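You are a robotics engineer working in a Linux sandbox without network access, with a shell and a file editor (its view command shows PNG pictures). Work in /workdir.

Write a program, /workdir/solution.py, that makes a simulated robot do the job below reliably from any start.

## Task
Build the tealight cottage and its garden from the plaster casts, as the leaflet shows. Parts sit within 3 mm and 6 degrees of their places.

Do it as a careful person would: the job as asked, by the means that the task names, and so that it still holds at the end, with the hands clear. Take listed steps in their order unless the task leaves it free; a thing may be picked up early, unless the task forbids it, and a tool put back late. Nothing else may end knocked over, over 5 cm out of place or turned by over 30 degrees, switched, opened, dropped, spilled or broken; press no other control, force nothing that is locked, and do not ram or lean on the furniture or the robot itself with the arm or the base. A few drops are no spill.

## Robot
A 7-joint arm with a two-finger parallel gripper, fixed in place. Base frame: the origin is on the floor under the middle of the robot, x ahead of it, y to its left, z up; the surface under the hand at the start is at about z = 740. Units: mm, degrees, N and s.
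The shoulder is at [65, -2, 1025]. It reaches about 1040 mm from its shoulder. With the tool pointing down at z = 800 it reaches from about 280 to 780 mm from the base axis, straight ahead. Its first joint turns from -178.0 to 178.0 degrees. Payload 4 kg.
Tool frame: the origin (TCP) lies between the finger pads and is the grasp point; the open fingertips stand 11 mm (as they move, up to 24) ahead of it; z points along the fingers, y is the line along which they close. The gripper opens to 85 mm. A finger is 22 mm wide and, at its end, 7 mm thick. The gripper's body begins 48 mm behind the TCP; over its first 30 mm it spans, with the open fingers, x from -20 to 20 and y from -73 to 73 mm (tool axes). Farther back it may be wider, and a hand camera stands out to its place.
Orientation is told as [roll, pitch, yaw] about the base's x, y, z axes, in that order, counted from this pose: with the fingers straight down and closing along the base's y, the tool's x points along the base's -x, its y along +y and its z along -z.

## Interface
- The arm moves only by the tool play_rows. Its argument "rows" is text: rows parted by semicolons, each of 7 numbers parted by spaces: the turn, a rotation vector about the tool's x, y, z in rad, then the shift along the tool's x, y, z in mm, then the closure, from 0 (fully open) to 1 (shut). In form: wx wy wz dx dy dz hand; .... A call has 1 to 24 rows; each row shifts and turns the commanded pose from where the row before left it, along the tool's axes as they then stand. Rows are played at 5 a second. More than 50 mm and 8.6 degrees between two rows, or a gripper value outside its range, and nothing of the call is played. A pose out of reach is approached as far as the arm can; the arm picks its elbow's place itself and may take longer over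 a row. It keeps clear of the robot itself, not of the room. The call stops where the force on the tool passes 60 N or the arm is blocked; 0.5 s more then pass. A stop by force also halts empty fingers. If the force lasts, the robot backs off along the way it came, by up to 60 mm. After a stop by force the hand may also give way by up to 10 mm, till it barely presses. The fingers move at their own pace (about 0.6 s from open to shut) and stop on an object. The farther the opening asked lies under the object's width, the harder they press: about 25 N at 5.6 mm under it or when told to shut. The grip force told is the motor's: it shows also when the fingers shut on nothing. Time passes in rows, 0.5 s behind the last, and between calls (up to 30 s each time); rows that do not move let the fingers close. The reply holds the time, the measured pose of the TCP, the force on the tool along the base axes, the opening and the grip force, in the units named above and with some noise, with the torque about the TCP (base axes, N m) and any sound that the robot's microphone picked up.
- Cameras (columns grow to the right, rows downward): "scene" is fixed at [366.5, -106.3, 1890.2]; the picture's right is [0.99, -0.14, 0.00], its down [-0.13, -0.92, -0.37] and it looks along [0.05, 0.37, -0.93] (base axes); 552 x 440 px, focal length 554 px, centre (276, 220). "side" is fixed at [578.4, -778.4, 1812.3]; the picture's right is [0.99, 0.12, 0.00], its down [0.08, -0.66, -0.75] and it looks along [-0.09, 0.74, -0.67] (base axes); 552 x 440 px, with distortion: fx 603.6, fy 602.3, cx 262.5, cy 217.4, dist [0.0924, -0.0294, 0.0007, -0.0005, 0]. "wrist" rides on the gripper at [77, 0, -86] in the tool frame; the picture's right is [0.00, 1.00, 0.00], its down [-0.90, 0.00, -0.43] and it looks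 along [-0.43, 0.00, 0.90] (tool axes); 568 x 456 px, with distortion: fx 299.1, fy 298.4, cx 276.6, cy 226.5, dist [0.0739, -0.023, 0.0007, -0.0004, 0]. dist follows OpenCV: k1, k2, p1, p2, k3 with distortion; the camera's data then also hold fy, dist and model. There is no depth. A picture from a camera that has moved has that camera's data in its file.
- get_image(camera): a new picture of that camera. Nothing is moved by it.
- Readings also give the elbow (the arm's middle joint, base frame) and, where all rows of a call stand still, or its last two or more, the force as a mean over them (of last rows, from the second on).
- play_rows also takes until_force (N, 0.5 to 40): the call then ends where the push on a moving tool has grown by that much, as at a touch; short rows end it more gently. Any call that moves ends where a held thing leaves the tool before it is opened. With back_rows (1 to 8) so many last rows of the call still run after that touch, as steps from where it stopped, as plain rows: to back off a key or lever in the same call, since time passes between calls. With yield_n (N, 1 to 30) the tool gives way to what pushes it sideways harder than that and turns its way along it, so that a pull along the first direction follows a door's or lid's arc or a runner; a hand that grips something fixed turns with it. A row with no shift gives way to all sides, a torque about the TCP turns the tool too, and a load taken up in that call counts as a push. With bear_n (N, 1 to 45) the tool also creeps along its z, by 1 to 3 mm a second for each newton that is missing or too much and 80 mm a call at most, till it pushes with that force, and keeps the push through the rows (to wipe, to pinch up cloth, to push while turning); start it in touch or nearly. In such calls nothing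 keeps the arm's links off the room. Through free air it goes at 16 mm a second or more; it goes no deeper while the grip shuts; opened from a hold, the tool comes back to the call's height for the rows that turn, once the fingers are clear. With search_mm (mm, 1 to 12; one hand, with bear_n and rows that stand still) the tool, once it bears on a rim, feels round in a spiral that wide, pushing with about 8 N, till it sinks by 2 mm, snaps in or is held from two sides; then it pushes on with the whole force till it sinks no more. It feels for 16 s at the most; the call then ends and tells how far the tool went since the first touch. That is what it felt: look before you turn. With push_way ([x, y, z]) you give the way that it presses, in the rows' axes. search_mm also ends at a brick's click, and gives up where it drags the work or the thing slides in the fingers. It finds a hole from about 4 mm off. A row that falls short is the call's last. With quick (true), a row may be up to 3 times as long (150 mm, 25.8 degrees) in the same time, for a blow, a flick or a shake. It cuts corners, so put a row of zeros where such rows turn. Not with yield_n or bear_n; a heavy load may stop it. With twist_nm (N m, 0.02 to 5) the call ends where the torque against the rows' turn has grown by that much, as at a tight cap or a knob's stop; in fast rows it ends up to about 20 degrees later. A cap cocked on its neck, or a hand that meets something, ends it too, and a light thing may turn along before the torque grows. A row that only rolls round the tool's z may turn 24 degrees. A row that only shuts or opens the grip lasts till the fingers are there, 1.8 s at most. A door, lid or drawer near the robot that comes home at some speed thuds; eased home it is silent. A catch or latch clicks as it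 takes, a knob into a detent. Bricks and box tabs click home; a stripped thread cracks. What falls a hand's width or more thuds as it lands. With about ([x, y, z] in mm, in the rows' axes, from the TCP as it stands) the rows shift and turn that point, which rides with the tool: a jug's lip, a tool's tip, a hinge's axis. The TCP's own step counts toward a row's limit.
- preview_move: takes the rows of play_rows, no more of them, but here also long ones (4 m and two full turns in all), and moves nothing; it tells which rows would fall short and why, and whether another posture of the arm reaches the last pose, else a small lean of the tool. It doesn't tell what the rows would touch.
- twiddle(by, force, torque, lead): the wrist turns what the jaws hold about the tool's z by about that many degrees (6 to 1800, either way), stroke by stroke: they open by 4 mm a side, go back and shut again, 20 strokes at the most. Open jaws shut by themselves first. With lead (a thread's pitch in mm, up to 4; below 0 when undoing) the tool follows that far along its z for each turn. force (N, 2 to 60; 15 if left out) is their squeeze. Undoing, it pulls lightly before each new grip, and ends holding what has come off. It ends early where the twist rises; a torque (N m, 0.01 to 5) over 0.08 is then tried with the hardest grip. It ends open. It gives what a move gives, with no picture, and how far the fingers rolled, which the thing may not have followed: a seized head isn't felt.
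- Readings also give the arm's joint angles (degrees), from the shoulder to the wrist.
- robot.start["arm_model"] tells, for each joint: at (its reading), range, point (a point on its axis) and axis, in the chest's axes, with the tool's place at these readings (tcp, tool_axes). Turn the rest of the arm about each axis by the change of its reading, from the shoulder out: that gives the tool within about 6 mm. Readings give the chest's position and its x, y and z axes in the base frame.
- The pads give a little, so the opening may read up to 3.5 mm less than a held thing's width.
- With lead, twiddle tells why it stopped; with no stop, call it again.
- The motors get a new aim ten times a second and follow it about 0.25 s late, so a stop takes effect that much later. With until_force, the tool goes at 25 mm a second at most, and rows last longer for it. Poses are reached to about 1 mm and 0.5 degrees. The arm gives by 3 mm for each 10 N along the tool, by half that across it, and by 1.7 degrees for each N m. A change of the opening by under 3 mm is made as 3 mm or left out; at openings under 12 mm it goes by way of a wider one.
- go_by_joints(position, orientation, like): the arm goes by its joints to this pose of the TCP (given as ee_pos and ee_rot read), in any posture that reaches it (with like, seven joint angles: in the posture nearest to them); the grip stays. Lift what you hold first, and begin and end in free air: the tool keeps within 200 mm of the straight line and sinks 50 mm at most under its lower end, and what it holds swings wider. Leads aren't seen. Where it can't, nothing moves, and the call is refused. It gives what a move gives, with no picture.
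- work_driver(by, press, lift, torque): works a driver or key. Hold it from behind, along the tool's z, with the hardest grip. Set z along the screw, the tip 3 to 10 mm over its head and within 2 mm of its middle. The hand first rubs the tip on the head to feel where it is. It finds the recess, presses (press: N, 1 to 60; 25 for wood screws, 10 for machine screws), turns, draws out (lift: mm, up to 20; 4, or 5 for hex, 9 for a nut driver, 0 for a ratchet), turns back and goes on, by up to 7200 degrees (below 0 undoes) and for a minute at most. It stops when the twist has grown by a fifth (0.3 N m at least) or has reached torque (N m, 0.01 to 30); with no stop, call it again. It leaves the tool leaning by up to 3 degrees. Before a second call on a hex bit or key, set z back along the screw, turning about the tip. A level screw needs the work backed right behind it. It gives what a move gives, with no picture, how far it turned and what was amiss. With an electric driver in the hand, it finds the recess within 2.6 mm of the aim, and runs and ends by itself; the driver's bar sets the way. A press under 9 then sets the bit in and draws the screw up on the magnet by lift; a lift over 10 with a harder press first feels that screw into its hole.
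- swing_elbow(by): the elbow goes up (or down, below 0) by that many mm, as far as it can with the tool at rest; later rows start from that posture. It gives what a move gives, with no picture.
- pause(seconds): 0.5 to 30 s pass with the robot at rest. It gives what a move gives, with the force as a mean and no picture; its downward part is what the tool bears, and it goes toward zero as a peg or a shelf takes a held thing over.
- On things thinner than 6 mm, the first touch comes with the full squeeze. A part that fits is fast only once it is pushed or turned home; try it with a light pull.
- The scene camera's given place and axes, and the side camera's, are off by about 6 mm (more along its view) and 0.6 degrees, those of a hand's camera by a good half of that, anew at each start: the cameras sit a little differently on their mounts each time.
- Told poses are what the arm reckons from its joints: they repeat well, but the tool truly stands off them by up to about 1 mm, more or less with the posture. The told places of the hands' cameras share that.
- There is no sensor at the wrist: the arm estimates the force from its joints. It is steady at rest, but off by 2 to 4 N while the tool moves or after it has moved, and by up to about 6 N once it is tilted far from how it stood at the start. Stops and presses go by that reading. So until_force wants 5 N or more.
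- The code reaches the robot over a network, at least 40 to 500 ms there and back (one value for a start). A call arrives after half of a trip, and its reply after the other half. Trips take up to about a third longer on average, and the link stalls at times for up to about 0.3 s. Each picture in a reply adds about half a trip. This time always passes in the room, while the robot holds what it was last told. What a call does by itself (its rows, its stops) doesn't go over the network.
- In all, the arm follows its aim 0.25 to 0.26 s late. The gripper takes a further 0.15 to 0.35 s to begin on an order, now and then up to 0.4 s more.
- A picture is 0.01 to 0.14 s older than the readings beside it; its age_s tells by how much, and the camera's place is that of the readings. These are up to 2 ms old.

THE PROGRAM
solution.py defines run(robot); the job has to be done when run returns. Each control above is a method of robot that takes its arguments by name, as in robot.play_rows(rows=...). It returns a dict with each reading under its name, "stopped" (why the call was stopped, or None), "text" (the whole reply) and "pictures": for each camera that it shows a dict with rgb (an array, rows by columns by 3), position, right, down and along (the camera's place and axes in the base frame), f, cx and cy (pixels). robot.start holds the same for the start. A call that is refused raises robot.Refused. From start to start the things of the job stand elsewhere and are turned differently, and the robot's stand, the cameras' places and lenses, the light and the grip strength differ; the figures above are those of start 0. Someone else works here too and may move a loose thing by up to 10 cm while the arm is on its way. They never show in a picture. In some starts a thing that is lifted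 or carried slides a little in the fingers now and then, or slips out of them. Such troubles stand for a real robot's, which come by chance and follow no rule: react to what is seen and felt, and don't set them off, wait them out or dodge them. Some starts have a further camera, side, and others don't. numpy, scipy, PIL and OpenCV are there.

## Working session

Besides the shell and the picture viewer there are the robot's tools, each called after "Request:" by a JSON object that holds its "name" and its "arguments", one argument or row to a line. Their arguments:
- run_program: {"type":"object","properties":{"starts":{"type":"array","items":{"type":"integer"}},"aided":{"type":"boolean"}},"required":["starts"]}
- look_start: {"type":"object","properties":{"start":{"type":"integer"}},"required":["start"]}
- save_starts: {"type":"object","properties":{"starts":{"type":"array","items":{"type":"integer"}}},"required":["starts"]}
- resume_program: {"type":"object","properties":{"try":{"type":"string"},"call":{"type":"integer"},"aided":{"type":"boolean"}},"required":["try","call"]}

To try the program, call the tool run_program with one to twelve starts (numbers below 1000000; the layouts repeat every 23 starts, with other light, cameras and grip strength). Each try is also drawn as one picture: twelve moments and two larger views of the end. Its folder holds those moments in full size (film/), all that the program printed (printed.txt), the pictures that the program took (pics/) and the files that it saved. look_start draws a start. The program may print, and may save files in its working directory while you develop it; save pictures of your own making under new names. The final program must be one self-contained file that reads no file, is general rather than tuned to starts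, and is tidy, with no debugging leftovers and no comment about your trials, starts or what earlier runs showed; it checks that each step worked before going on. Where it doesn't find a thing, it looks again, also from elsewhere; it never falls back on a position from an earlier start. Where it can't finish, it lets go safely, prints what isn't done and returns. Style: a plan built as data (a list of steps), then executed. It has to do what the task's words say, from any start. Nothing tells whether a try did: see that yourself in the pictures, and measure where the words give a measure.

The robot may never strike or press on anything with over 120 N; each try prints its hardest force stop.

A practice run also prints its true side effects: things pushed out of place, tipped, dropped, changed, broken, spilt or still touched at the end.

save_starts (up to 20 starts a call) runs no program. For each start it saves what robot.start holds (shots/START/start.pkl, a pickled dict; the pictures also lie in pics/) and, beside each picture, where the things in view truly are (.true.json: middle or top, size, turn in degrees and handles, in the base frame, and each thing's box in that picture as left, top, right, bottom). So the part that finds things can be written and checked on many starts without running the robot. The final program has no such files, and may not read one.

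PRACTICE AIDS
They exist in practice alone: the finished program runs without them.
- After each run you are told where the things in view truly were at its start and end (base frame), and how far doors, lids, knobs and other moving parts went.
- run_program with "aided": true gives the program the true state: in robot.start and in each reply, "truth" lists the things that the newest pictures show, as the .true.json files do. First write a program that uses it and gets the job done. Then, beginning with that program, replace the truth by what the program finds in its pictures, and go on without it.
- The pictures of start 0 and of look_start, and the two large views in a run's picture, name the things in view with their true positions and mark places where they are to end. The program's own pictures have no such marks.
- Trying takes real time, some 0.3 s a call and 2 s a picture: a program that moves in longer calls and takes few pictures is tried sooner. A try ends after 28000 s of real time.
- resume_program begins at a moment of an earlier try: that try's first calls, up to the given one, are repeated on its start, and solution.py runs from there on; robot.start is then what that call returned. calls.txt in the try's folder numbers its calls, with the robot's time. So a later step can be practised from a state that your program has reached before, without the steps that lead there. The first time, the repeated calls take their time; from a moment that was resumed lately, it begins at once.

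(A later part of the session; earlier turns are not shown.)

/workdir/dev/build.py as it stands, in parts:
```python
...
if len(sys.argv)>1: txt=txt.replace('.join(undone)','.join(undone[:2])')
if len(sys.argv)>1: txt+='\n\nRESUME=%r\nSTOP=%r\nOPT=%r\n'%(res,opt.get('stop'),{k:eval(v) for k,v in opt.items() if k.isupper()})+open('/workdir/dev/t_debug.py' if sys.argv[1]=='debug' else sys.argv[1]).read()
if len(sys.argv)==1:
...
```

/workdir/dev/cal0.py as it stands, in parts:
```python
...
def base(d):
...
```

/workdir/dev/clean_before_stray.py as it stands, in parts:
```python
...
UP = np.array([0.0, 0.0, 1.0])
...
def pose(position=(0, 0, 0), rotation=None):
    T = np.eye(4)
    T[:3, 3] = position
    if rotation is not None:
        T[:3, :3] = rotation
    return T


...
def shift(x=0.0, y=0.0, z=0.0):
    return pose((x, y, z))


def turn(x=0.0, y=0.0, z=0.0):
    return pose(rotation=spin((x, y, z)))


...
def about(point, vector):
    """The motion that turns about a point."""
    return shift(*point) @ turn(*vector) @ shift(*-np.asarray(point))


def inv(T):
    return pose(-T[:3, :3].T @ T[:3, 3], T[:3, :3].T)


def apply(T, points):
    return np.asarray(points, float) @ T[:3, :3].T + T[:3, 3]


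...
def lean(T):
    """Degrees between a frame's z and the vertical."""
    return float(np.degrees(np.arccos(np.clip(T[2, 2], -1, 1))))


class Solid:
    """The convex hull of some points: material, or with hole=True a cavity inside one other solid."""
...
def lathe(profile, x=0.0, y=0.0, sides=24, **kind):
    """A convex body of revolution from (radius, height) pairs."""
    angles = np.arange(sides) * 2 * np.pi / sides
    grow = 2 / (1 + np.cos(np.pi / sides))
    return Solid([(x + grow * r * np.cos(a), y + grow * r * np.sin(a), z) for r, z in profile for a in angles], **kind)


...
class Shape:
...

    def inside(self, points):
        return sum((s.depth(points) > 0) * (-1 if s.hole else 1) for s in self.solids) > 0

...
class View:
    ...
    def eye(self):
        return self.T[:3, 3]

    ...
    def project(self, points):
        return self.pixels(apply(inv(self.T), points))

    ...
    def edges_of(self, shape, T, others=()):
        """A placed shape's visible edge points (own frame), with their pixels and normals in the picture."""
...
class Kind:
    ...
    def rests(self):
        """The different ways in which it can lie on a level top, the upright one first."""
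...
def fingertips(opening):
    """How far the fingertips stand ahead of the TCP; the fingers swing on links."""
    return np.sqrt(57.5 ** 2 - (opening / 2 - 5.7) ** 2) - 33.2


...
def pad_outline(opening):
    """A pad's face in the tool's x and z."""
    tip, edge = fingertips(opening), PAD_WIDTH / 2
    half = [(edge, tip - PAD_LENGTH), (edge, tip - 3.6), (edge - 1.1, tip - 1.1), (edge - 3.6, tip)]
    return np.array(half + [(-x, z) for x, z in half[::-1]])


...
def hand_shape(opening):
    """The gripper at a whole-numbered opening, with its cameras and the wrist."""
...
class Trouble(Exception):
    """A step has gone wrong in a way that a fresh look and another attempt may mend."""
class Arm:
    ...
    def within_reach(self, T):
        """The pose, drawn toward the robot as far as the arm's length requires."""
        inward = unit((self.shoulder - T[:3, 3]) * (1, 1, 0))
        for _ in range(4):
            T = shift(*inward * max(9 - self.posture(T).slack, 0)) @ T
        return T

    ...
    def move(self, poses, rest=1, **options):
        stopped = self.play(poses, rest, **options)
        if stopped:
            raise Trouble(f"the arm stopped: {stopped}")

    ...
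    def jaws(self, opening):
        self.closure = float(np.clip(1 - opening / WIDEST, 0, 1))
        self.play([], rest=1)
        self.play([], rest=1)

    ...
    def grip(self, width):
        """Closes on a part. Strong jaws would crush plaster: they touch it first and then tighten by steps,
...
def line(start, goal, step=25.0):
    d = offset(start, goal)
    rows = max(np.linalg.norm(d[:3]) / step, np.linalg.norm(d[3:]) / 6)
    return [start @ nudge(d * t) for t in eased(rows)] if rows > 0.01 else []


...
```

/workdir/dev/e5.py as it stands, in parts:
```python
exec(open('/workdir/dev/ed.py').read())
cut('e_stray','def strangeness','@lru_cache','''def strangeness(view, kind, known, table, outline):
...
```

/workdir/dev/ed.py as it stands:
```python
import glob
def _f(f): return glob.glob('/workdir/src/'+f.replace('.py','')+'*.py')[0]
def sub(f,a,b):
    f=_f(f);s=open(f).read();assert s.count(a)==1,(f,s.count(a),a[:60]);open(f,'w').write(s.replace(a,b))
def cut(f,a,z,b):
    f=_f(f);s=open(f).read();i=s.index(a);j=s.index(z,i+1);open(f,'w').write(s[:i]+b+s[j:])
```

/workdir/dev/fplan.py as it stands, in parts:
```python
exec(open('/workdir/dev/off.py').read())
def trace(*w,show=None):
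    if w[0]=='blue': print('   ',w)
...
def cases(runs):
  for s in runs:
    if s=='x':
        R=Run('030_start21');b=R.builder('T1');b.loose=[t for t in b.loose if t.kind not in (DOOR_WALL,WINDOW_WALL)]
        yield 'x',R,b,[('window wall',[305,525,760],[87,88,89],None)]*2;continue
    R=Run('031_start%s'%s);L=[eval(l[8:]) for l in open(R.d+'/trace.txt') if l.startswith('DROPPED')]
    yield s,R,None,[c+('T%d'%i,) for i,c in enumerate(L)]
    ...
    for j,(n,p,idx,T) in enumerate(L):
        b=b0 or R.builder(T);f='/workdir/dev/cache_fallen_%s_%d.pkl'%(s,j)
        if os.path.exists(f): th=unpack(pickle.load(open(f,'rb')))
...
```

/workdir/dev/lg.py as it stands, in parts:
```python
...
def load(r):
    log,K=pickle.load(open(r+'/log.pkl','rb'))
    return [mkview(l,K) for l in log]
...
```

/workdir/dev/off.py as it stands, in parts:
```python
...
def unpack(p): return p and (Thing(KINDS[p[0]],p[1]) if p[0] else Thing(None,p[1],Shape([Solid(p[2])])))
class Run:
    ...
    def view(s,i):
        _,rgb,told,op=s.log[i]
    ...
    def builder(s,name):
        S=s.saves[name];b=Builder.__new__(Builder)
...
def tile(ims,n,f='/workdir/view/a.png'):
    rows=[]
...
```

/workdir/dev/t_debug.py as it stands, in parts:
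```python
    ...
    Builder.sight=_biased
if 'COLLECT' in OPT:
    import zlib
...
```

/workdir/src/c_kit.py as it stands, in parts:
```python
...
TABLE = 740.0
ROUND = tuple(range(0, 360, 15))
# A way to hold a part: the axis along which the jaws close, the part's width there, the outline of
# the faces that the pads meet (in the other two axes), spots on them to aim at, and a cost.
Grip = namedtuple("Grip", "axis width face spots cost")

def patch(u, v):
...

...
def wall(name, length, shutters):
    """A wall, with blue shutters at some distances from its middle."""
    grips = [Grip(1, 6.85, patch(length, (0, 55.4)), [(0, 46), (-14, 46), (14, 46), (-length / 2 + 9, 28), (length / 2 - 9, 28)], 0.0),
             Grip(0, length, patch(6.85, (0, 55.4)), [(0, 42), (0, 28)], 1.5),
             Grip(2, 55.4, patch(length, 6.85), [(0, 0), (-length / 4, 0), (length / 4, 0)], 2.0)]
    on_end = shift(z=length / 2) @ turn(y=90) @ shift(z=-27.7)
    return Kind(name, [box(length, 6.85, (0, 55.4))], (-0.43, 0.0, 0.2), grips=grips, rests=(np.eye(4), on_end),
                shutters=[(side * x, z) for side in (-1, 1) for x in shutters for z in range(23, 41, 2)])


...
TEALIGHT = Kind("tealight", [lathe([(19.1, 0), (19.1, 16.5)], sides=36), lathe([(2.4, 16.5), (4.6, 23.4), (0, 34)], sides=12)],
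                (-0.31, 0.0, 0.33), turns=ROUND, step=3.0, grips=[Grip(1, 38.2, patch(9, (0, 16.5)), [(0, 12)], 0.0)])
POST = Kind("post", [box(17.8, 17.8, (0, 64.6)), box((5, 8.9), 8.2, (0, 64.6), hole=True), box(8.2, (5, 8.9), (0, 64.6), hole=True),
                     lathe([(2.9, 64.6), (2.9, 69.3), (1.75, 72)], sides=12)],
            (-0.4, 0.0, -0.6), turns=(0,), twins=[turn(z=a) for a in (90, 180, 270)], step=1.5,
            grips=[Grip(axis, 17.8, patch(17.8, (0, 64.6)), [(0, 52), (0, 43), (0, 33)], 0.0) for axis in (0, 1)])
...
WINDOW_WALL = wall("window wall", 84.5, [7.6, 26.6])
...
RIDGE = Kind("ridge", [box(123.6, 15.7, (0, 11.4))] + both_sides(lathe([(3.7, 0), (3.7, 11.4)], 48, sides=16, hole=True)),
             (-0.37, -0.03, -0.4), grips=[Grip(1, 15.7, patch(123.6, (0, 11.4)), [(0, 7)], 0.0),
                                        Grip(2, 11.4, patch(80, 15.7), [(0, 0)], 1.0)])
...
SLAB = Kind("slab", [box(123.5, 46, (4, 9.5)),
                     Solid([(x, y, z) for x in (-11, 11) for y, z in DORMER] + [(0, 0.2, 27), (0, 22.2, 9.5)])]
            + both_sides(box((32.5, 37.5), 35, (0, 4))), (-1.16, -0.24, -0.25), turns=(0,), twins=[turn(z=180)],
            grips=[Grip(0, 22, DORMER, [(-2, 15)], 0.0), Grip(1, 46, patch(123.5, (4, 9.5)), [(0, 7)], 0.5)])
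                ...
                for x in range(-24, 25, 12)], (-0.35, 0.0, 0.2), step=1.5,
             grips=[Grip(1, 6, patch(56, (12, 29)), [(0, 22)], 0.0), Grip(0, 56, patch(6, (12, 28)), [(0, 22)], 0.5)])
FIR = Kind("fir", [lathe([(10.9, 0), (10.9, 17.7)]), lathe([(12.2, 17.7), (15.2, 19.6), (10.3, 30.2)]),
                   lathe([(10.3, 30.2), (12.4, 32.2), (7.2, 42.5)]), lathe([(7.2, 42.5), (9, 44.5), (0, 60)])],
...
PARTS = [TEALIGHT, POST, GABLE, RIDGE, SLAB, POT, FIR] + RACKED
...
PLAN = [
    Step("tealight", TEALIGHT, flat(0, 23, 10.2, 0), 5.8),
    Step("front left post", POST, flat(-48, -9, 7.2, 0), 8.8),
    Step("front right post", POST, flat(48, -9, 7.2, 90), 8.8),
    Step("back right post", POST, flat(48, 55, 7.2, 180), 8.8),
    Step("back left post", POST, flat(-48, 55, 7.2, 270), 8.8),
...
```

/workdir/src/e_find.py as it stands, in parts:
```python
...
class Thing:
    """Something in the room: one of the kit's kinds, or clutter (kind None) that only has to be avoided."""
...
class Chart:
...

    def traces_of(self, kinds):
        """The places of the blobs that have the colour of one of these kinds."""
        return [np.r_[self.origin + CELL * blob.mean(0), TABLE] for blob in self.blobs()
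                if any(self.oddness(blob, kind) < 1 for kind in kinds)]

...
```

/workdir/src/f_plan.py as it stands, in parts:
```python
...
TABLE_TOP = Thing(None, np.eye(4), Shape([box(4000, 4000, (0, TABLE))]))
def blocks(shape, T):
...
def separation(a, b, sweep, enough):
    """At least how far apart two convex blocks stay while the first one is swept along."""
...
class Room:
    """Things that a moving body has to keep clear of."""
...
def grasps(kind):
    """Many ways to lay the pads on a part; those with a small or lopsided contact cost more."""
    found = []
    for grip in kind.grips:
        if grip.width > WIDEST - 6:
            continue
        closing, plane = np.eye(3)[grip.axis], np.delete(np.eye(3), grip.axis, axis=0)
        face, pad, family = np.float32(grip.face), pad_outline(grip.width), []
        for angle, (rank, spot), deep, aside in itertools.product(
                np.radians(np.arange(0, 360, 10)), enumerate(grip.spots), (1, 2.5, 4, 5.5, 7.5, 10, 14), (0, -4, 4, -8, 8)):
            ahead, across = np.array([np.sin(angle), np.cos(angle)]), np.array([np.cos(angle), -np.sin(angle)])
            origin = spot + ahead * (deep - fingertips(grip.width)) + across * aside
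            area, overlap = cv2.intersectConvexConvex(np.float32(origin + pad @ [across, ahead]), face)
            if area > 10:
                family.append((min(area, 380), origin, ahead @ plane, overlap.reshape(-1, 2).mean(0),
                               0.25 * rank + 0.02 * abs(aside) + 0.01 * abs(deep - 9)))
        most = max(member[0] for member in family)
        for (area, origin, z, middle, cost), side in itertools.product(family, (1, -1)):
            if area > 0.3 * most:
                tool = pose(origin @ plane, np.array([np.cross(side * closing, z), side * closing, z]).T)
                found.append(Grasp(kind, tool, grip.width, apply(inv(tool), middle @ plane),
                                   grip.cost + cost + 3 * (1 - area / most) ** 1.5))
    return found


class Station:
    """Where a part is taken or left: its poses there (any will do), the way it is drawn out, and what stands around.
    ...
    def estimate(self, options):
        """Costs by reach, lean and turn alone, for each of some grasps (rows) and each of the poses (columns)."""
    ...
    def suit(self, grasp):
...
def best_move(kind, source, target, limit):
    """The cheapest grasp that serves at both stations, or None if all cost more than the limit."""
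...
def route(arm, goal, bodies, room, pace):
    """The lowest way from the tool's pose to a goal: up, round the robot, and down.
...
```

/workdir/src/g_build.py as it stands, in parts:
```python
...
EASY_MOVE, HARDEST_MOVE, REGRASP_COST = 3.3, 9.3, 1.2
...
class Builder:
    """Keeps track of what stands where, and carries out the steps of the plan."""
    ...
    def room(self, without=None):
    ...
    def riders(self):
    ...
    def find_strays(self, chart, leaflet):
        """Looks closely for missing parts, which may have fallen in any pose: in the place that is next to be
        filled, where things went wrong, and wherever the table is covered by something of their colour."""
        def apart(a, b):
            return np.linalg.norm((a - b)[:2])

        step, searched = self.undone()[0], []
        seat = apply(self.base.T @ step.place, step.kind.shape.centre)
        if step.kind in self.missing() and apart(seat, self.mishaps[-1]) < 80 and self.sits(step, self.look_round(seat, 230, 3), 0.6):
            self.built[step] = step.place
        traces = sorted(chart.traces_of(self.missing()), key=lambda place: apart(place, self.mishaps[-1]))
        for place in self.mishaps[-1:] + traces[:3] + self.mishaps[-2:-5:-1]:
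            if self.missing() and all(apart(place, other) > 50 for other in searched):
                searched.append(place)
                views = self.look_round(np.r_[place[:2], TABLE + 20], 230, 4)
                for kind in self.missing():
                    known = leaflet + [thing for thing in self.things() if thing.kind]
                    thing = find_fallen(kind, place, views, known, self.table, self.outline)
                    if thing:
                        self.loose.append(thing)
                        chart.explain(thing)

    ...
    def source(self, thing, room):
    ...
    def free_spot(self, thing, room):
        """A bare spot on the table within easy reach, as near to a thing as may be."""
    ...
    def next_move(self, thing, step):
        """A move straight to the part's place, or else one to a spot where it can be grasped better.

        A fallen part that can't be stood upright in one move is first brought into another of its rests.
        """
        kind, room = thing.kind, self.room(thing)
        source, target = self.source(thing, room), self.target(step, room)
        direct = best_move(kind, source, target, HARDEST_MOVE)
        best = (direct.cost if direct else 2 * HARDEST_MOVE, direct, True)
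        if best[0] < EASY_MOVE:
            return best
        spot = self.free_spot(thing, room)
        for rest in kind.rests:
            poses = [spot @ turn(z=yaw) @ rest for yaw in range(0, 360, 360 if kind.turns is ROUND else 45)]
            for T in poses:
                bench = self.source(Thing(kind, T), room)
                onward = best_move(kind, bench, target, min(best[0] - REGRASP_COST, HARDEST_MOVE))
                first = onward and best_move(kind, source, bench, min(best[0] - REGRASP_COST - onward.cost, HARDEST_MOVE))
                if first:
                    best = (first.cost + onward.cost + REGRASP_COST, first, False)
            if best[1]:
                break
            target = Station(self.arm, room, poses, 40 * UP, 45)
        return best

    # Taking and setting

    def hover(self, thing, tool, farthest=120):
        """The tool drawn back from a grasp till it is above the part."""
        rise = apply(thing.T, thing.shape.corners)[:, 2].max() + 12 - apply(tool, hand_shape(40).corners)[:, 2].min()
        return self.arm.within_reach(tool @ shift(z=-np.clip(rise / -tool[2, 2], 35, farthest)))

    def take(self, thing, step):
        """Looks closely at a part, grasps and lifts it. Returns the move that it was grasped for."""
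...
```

```bash
cd /workdir && cat > /tmp/e3.py <<'EOF'
exec(open('/workdir/dev/ed.py').read())
sub('a_geom','angles = np.arange(sides) * 2 * np.pi / sides','angles = (np.arange(sides) + 0.5) * 2 * np.pi / sides')
sub('a_geom','''    def inside(self, points):''','''    def lying(self, T):
        """The pose on a level top at the origin that the body tips into from a given one."""
        planes = Solid(apply(T, self.corners - self.centre) - T[:3, 3]).planes
        down = planes[np.argmax(planes[:, 2] / planes[:, 3]), :3]
        T = pose(rotation=Rotation.align_vectors([-UP], [down])[0].as_matrix() @ T[:3, :3]) @ shift(*-self.centre)
        return shift(z=-apply(T, self.corners)[:, 2].min()) @ T

    def inside(self, points):''')
cut('g_build','        spot = self.free_spot(thing, room)\n        for rest in kind.rests:','    # Taking and setting','''        spot, stops = self.free_spot(thing, room), []
        for rest in (*kind.rests, kind.shape.lying(thing.T)):
            for yaw in range(0, 360, 360 if kind.turns is ROUND and lean(rest) < 1 else 45):
                bench = self.source(Thing(kind, spot @ turn(z=yaw) @ rest), room)
                onward = best_move(kind, bench, target, min(best[0] - REGRASP_COST, HARDEST_MOVE))
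                first = onward and best_move(kind, source, bench, min(best[0] - REGRASP_COST - onward.cost, HARDEST_MOVE))
                stops += list(bench.poses) if onward else []
                if first:
                    best = (first.cost + onward.cost + REGRASP_COST, first, False)
            if best[1] or not stops:
                break
            target = Station(self.arm, room, stops, 40 * UP, 45)
        return best

''')
EOF
python3 /tmp/e3.py; export OMP_NUM_THREADS=1 OPENBLAS_NUM_THREADS=1; (timeout 560 python3 dev/fplan.py x 0 1 2 3 4 > /tmp/a.txt 2>&1 & timeout 560 python3 dev/fplan.py 5 6 7 8 9 > /tmp/b.txt 2>&1; wait); cat /tmp/a.txt /tmp/b.txt | sed 's/ lean//g'
```

```text
x window wall [271. 517. 790.] [0.4  0.68 0.62] r567 1s ['1.8 w7 52/0']
x door wall [276. 491. 775.] [0.01 0.2  0.98] r541 75s ['3.4 w7 14/10', '0.5 w7 0/0']
0 window wall [419. 477. 743.] [ 0. -1.  0.] r578 3s ['NONE']
0 gable [  2. 551. 749.] [-1. -0.  0.] r583 3s ['3.0 w6 0/0', '5.8 w6 50/40', '0.3 w18 0/0']
0 chimney pot [566. 170. 748.] [1.   0.   0.08] r537 6s ['0.6 w18 4/4', '2.4 w18 35/50', '0.3 w18 0/0']
0 fir [543. -54. 753.] [ 0.97  0.   -0.24] r487 2s ['3.5 w30 55/50', '0.7 w30 0/0']
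1 fence [156. 395. 761.] [ 0. -1. -0.] r408 6s ['6.8 w56 60/30']
1 fir [705.  21. 753.] [ 0.97 -0.   -0.24] r615 5s ['0.3 w30 3/5', '3.5 w30 57/50', '0.8 w30 0/0']
1 fir [627. 328. 753.] [ 0.97 -0.   -0.25] r659 3s ['3.1 w30 54/50', '0.8 w30 0/0']
2 side wall [405. 283. 766.] [ 1. -0. -0.] r445 7s ['3.0 w7 30/59', '0.9 w7 0/0']
2 fir [ 667. -119.  753.] [ 0.97 -0.   -0.24] r643 6s ['0.3 w30 4/5', '3.5 w30 57/50', '1.1 w30 10/10']
2 fir [ 558. -192.  752.] [ 0.96  0.   -0.27] r555 3s ['5.1 w30 47/60', '1.1 w30 10/10']
3 side wall [341. 498. 776.] [ 0.89 -0.    0.45] r579 0s ['2.4 w7 53/10']
3 post none
3 chimney pot [414. 171. 749.] [1.   0.   0.06] r386 1s ['2.9 w18 36/50', '0.2 w18 0/0']
3 fence [204. 465. 763.] [ 0.   -1.    0.07] r473 7s ['NONE']
4 window wall [342. 517. 774.] [-0.    0.79  0.61] r609 28s ['NONE']
4 gable [116. 630. 749.] [-1. -0.  0.] r624 1s ['6.1 w6 29/60', '0.3 w18 0/0']
4 chimney pot [619. 270. 748.] [ 1.   -0.    0.08] r629 3s ['0.5 w18 5/5', '4.0 w18 55/30']
5 window wall [334. 518. 793.] [-0.77  0.64  0.  ] r591 13s ['3.5 w7 54/40', '5.4 w7 59/30']
5 gable [166. 705. 749.] [1. 0. 0.] r709 4s ['3.5 w6 10/9', '5.9 w6 29/59', '0.4 w18 0/0']
5 fir [731. 136. 753.] [ 0.97 -0.   -0.25] r657 8s ['0.6 w30 15/4', '3.6 w30 57/50', '0.8 w30 0/0']
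6 window wall [475. 483. 743.] [0. 1. 0.] r631 4s ['NONE']
7 post [363. 547. 749.] [-1. -0. -0.] r632 2s ['4.1 w18 50/40', '0.2 w18 0/0']
7 fir [718. 191. 753.] [ 0.97 -0.   -0.24] r677 24s ['2.6 w30 29/24', '3.5 w30 57/50', '1.2 w30 0/0']
8 side wall [368. 363. 754.] [-0.1   0.95 -0.28] r478 7s ['NONE']
8 gable [251. 606. 749.] [ 1. -0.  0.] r606 3s ['3.1 w6 0/0', '5.8 w6 50/40', '0.3 w18 0/0']
9 side wall [395. 543. 761.] [-0. -1.  0.] r614 14s ['NONE']
9 chimney pot none
9 slab [642. 288. 758.] [ 0.   -0.31  0.95] r644 2s ['1.1 w22 8/10', '2.2 w22 30/8']
```

```bash
cd /workdir && cat > /tmp/e4.py <<'EOF'
exec(open('/workdir/dev/ed.py').read())
sub('c_kit','''# the faces that the pads meet (in the other two axes), spots on them to aim at, and a cost.
Grip = namedtuple("Grip", "axis width face spots cost")''','''# the faces that the pads meet (in the other two axes), spots on them to aim at, a cost, and the
# least share of the largest possible contact that will do.
Grip = namedtuple("Grip", "axis width face spots cost least", defaults=[0.3])''')
sub('c_kit','[(0, 42), (0, 28)], 1.5),','[(0, 42), (0, 28)], 1.5, 0.12),')
sub('c_kit','(length / 4, 0)], 2.0)]','(length / 4, 0)], 1.5, 0.12)]')
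sub('c_kit','[(0, 22)], 0.5)])\nFIR','[(0, 22)], 0.5, 0.2)])\nFIR')
sub('f_plan','area > 0.3 * most','area > grip.least * most')
EOF
python3 /tmp/e4.py; export OMP_NUM_THREADS=1 OPENBLAS_NUM_THREADS=1; (timeout 560 python3 dev/fplan.py 0 3 4 > /tmp/a.txt 2>&1 & timeout 560 python3 dev/fplan.py 6 8 9 > /tmp/b.txt 2>&1; wait); cat /tmp/a.txt /tmp/b.txt | sed 's/ lean//g' | grep 'wall\|fence'
python3 - <<'EOF'
exec(open('/workdir/dev/off.py').read())
ims=[]
for s,j in (('3',3),('4',0),('8',0),('9',0)):
    R=Run('031_start%s'%s);L=[eval(l[8:]) for l in open(R.d+'/trace.txt') if l.startswith('DROPPED')]
    th=unpack(pickle.load(open('/workdir/dev/cache_fallen_%s_%d.pkl'%(s,j),'rb')))
    for i in L[j][2][:2]:
        v=R.view(i);c=v.project(th.centre);z=1.5
        im=cv2.warpAffine(v.rgb[:,:,::-1],np.float32([[z,0,160-z*c[0]],[0,z,150-z*c[1]]]),(320,300))
        for u in (v.edges_of(*th.body)[1]-c)*z+(160,150): cv2.circle(im,(int(u[0]*16),int(u[1]*16)),10,(0,0,255),-1,cv2.LINE_AA,4)
        ims.append(im)
tile(ims,4)
EOF
```

```text
0 window wall [419. 477. 743.] [ 0. -1.  0.] r578 6s ['NONE']
3 side wall [341. 498. 776.] [ 0.89 -0.    0.45] r579 1s ['2.4 w7 53/10']
3 fence [204. 465. 763.] [ 0.   -1.    0.07] r473 7s ['NONE']
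4 window wall [342. 517. 774.] [-0.    0.79  0.61] r609 29s ['NONE']
6 window wall [475. 483. 743.] [0. 1. 0.] r631 7s ['NONE']
8 side wall [368. 363. 754.] [-0.1   0.95 -0.28] r478 14s ['4.3 w53 17/0', '7.0 w53 39/50', '0.7 w7 0/0']
9 side wall [395. 543. 761.] [-0. -1.  0.] r614 25s ['5.4 w53 0/0', '7.7 w53 50/40', '0.9 w7 0/0']
```

View /workdir/view/a.png

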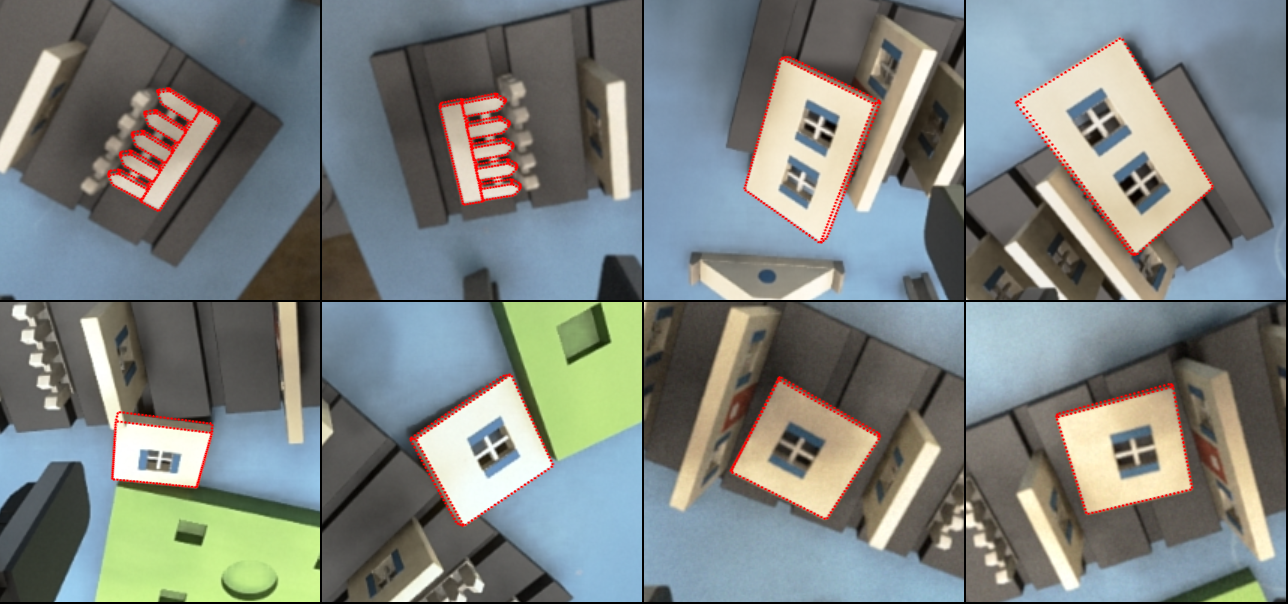

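```bash
cd /workdir && cat > /tmp/t1.py <<'EOF'
exec(open('/workdir/dev/off.py').read())
b=Run('031_start0').builder('T0');room=Room([TABLE_TOP]);k=WINDOW_WALL
spot=shift(585,0,TABLE)
def st(T): return b.source(Thing(k,T),room)
up=Station(b.arm,room,[spot@turn(z=y) for y in range(0,360,45)],40*UP,45)
end=Station(b.arm,room,[spot@turn(z=y)@k.rests[1]@turn(z=a) for y in range(0,360,45) for a in (0,180)],40*UP,45)
def d(m): return m and '%.1f (g %.1f) w%.0f lean %d/%d contact %s'%(m.cost,m.grasp.cost,m.grasp.width,180-lean(m.source@m.grasp.tool),180-lean(m.target@m.grasp.tool),apply(m.grasp.tool,m.grasp.contact))
for y in range(0,360,45):
    t=time.time();print(y,d(best_move(k,st(spot@turn(z=y)@k.rests[1]),up,20)),'|',d(best_move(k,st(spot@turn(z=y)@k.shape.lying(turn(x=88))),end,20)),round(time.time()-t,1))
print(k.shape.lying(turn(x=88)))
EOF
python3 /tmp/t1.py
```

```text
0 3.3 (g 0.1) w7 lean 30/60 contact [ 0.13  0.   41.49] | None 1.1
45 3.0 (g 0.0) w7 lean 30/59 contact [ 0.63  0.   45.74] | None 0.4
90 2.5 (g 0.0) w7 lean 50/40 contact [ 2.09  0.   43.5 ] | None 0.5
135 4.2 (g 0.1) w7 lean 30/60 contact [-9.42  0.   48.29] | None 0.3
180 None | None 0.2
225 4.2 (g 0.1) w7 lean 30/60 contact [-9.42  0.   48.29] | None 0.3
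270 2.5 (g 0.0) w7 lean 50/40 contact [ 2.09  0.   43.5 ] | None 0.5
315 3.0 (g 0.0) w7 lean 30/59 contact [ 0.63  0.   45.74] | None 0.3
[[ 1.    0.    0.    0.  ]
 [ 0.   -0.   -1.   27.7 ]
 [ 0.    1.   -0.    3.43]
 [ 0.    0.    0.    1.  ]]
```

```bash
cd /workdir && cat >> /tmp/t1.py <<'EOF'
src=st(spot@turn(z=90)@k.shape.lying(turn(x=88)));o=grasps(k);a,c=src.estimate(o).min(1),end.estimate(o).min(1)
w=np.array([g.width for g in o]);print((np.isfinite(a)).sum(),(np.isfinite(c)&(w>50)).sum(),(np.isfinite(a+c)).sum())
for n in np.flatnonzero(np.isfinite(a+c))[:6]:
    g=o[n];print(g.cost,a[n],c[n],g.fits,src.suit(g)[0],end.suit(g)[0])
print(sorted({round(180-lean(src.poses[0]@o[n].tool)) for n in np.flatnonzero(np.isfinite(a))}))
print(fingertips(55.4),fingertips(67),fingertips(7))
EOF
sed -i 's/^for y in range(0,360,45):$/for y in []:/' /tmp/t1.py; python3 /tmp/t1.py
```

```text
[[ 1.    0.    0.    0.  ]
 [ 0.   -0.   -1.   27.7 ]
 [ 0.    1.   -0.    3.43]
 [ 0.    0.    0.    1.  ]]
372 5296 160
4.181427496621042 0.5944444444444446 2.2807597270196216 False 1.0050544454443275 2.2807597270196216
4.181427496621042 0.7315433669680106 1.927777777777778 False 1.1421533679678937 1.927777777777778
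3.8729669920643928 0.5944444444444446 2.283392502751474 False 1.3652571559519937 2.283392502751474
3.8729669920643928 0.7343887694006703 1.927777777777778 False 1.5052014809082195 1.927777777777778
4.431427496621042 0.5944444444444446 2.243367800734701 False 1.0050544454443275 2.243367800734701
4.431427496621042 0.752390845463488 1.927777777777778 False 1.163000846463371 1.927777777777778
[0, 10, 20, 30, 40, 50, 60, 120, 130, 140, 150, 160, 170, 180]
19.924852940972926 17.13299116881491 24.257897629481704
```

```bash
cd /workdir && cat >> /tmp/t1.py <<'EOF'
F=[n for n in np.flatnonzero(np.isfinite(a+c))];print(sum(o[n].fits for n in F))
g=o[F[0]];print(g.tool,g.width,g.opening)
part=Room([Thing(k,np.eye(4))])
for op in (59,67): print([round(separation(bl,part.blocks[0],-80*g.tool[:3,2],2),1) for bl in blocks(hand_shape(op),g.tool)])
EOF
python3 /tmp/t1.py | tail -7
```

```text
0
[[ -0.87   0.     0.5   -2.53]
 [  0.5    0.     0.87 -20.39]
 [  0.     1.     0.     0.  ]
 [  0.     0.     0.     1.  ]] 55.4 67
[0.0, 1.0, 26.3, 31.6, 23.5, 29.5, 36.1, 36.4, 54.1, 36.4, 51.3, 99.8, 252.8, 106.4, 138.8, 96.8, 89.8]
[0.0, 2.7, 28.0, 33.3, 25.3, 33.5, 40.1, 40.8, 58.6, 40.8, 51.3, 99.8, 252.8, 106.4, 138.8, 96.8, 89.8]
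```

```bash
cd /workdir && cat > /tmp/e5.py <<'EOF'
exec(open('/workdir/dev/ed.py').read())
sub('f_plan','''        face, pad, family = np.float32(grip.face), pad_outline(grip.width), []''','''        face, pad, between, family = np.float32(grip.face), pad_outline(grip.width), kind.shape.centre * closing, []''')
sub('f_plan','tool = pose(origin @ plane, np','tool = pose(between + origin @ plane, np')
sub('f_plan','apply(inv(tool), middle @ plane)','apply(inv(tool), between + middle @ plane)')
EOF
python3 /tmp/e5.py; python3 -c "
exec(open('/workdir/dev/off.py').read())
for k in PARTS: print(k.name,k.shape.centre)"; export OMP_NUM_THREADS=1 OPENBLAS_NUM_THREADS=1; (timeout 560 python3 dev/fplan.py 0 3 4 > /tmp/a.txt 2>&1 & timeout 560 python3 dev/fplan.py 6 8 9 > /tmp/b.txt 2>&1; wait); cat /tmp/a.txt /tmp/b.txt | sed 's/ lean//g' | grep 'wall\|fence'
```

```text
tealight [ 0.  0. 17.]
post [ 0.  0. 36.]
gable [-0.   0.  29.5]
ridge [0.  0.  5.7]
slab [ 0.   0.  13.5]
chimney pot [ 0.   -0.   11.95]
fir [ 0. -0. 30.]
fence [ 0.  0. 16.]
side wall [ 0.   0.  27.7]
door wall [ 0.   0.  27.7]
window wall [ 0.   0.  27.7]
0 window wall [419. 477. 743.] [ 0. -1.  0.] r578 9s ['4.4 w55 0/0', '7.3 w55 60/30', '3.6 w7 30/60', '0.2 w7 0/0']
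3 side wall [341. 498. 776.] [ 0.89 -0.    0.45] r579 1s ['2.4 w7 53/10']
3 fence [204. 465. 763.] [ 0.   -1.    0.07] r473 8s ['NONE']
4 window wall [342. 517. 774.] [-0.    0.79  0.61] r609 31s ['NONE']
6 window wall [475. 483. 743.] [0. 1. 0.] r631 11s ['4.7 w55 0/0', '7.0 w55 39/50', '4.5 w7 30/60', '0.5 w7 0/0']
8 side wall [368. 363. 754.] [-0.1   0.95 -0.28] r478 14s ['4.3 w53 17/0', '7.0 w53 39/50', '0.7 w7 0/0']
9 side wall [395. 543. 761.] [-0. -1.  0.] r614 29s ['5.4 w53 0/0', '7.7 w53 50/40', '0.9 w7 0/0']
```

```bash
cd /workdir && cat > /tmp/e6.py <<'EOF'
exec(open('/workdir/dev/ed.py').read())
sub('c_kit','Grip(0, 56, patch(6, (12, 28)), [(0, 22)], 0.5, 0.2)','Grip(0, 56, patch(6, (0, 28)), [(0, 22), (0, 8)], 0.5, 0.12)')
s=open('/workdir/dev/t_debug.py').read()
s=s[:s.index("if 'COLLECT' in OPT")]+'''if 'DROP' in OPT:
    import zlib
    _insert=Builder.insert;_D={}
    def _dropping(self,step,move):
        arm=self.arm
        if not _D:
            _D['rng']=np.random.default_rng(zlib.crc32(self.robot.start['pictures']['wrist']['rgb'].tobytes())+int(OPT.get('SEED',0)))
            p=np.array([{TEALIGHT:0.3,RIDGE:0.5,SLAB:0.4,POST:0.6}.get(s.kind,1) for s in PLAN]);p[:int(OPT.get('FIRST',0))]=0
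            _D['steps']=set(_D['rng'].choice(20,int(OPT['DROP']),replace=False,p=p/p.sum()))
        rng=_D['rng'];n=PLAN.index(step)
        if n not in _D['steps']: return _insert(self,step,move)
        _D['steps'].remove(n);u=rng.uniform()
        if u<0.45:
            T=arm.within_reach(shift(*rng.normal(size=2)*8,rng.uniform(10,40))@about(arm.pose[:3,3],rng.normal(size=3)*12)@arm.pose)
            arm.move(line(arm.pose,shift(z=25)@arm.pose,15)+line(shift(z=25)@arm.pose,shift(z=10)@T,15))
        else:
            way=(self.base.T@step.place)[:3,:3]@step.way
            path=route(arm,shift(*way*(step.depth+15))@move.target@inv(self.held.T),self.riders(),self.room(),0.6)
            arm.move(path[:max(1,int(len(path)*(rng.uniform(0.15,0.8) if u<0.85 else 1)))])
        trace('DROPPED',step.name,round(u,2),(arm.pose@self.held.T)[:3,3].round())
        arm.jaws(min(arm.opening+20,85))
        raise Trouble('dropped')
    Builder.insert=_dropping
'''
open('/workdir/dev/t_debug.py','w').write(s)
EOF
python3 /tmp/e6.py; cat dev/build.py dev/ev.sh dev/tr.sh; python3 dev/build.py debug DROP=3
```

```text
# build.py [debug|file] [stop=STEP] [from=RUN:NAME[:survey]]
import glob,sys,pickle,base64
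fs=sorted(glob.glob('/workdir/src/*.py'))
txt='\n\n'.join(open(f).read().rstrip()+'\n' for f in fs)
opt=dict(a.split('=') for a in sys.argv[2:])
res=None
if 'from' in opt:
    r,n,*m=opt['from'].split(':');d=glob.glob('/workdir/runs/%s*'%r)[0]
    S=pickle.load(open(d+'/saves.pkl','rb'))[n];S['mode']=m[0] if m else 'trouble' if n[0]=='T' else 'step'
    res=base64.b64encode(pickle.dumps(S)).decode();print(d.split('/')[-1],'call',S['calls'])
if len(sys.argv)>1: txt=txt.replace('.join(undone)','.join(undone[:2])')
if len(sys.argv)>1: txt+='\n\nRESUME=%r\nSTOP=%r\nOPT=%r\n'%(res,opt.get('stop'),{k:eval(v) for k,v in opt.items() if k.isupper()})+open('/workdir/dev/t_debug.py' if sys.argv[1]=='debug' else sys.argv[1]).read()
if len(sys.argv)==1:
    import re
    txt=txt.replace('\n\ndef trace(*words, show=None):\n    pass\n','')
    txt=re.sub(r'^ *trace\(.*\n','',txt,flags=re.M);compile(txt,'solution.py','exec');assert 'trace' not in txt
open('/workdir/solution.py','w').write(txt)
#!/bin/bash
# events of all runs with this number
for d in /workdir/runs/$1*; do b=$(basename $d); echo "== $b"; /workdir/dev/tr.sh $b | sed 's/  */ /g; s/\[ /[/g; s/ \]/]/g' | awk '/^STEP/{s=$0;n=0} /^pressed/{n++} /^(TROUBLE|SOUND|STOP|SLID|UNSTEADY|felt|Traceback|cpu)/||/hold SLID/||(/^pressed/&&n>1)||(/^grasp/&&($NF>0||$(NF-1)>0)){if(s)print s; s=""; print "   " substr($0,1,130)}'; done
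#!/bin/bash
cat /workdir/runs/$1/trace.txt | sed 's/stopped in row/row/; s/: the force on the tool changed by as much as was asked; the commanded pose now lies on the row.s line, as far along as the tool got//; s/  */ /g; s/\[ /[/g; s/ \]/]/g'
```

```bash
cd /workdir && sed -i 's/traces_of/patches_like/g; s/traces = sorted/patches = sorted/; s/+ traces\[:3\]/+ patches[:3]/' src/*.py && python3 dev/build.py && python3 dev/build.py debug DROP=3
```

```text
(no output)
```

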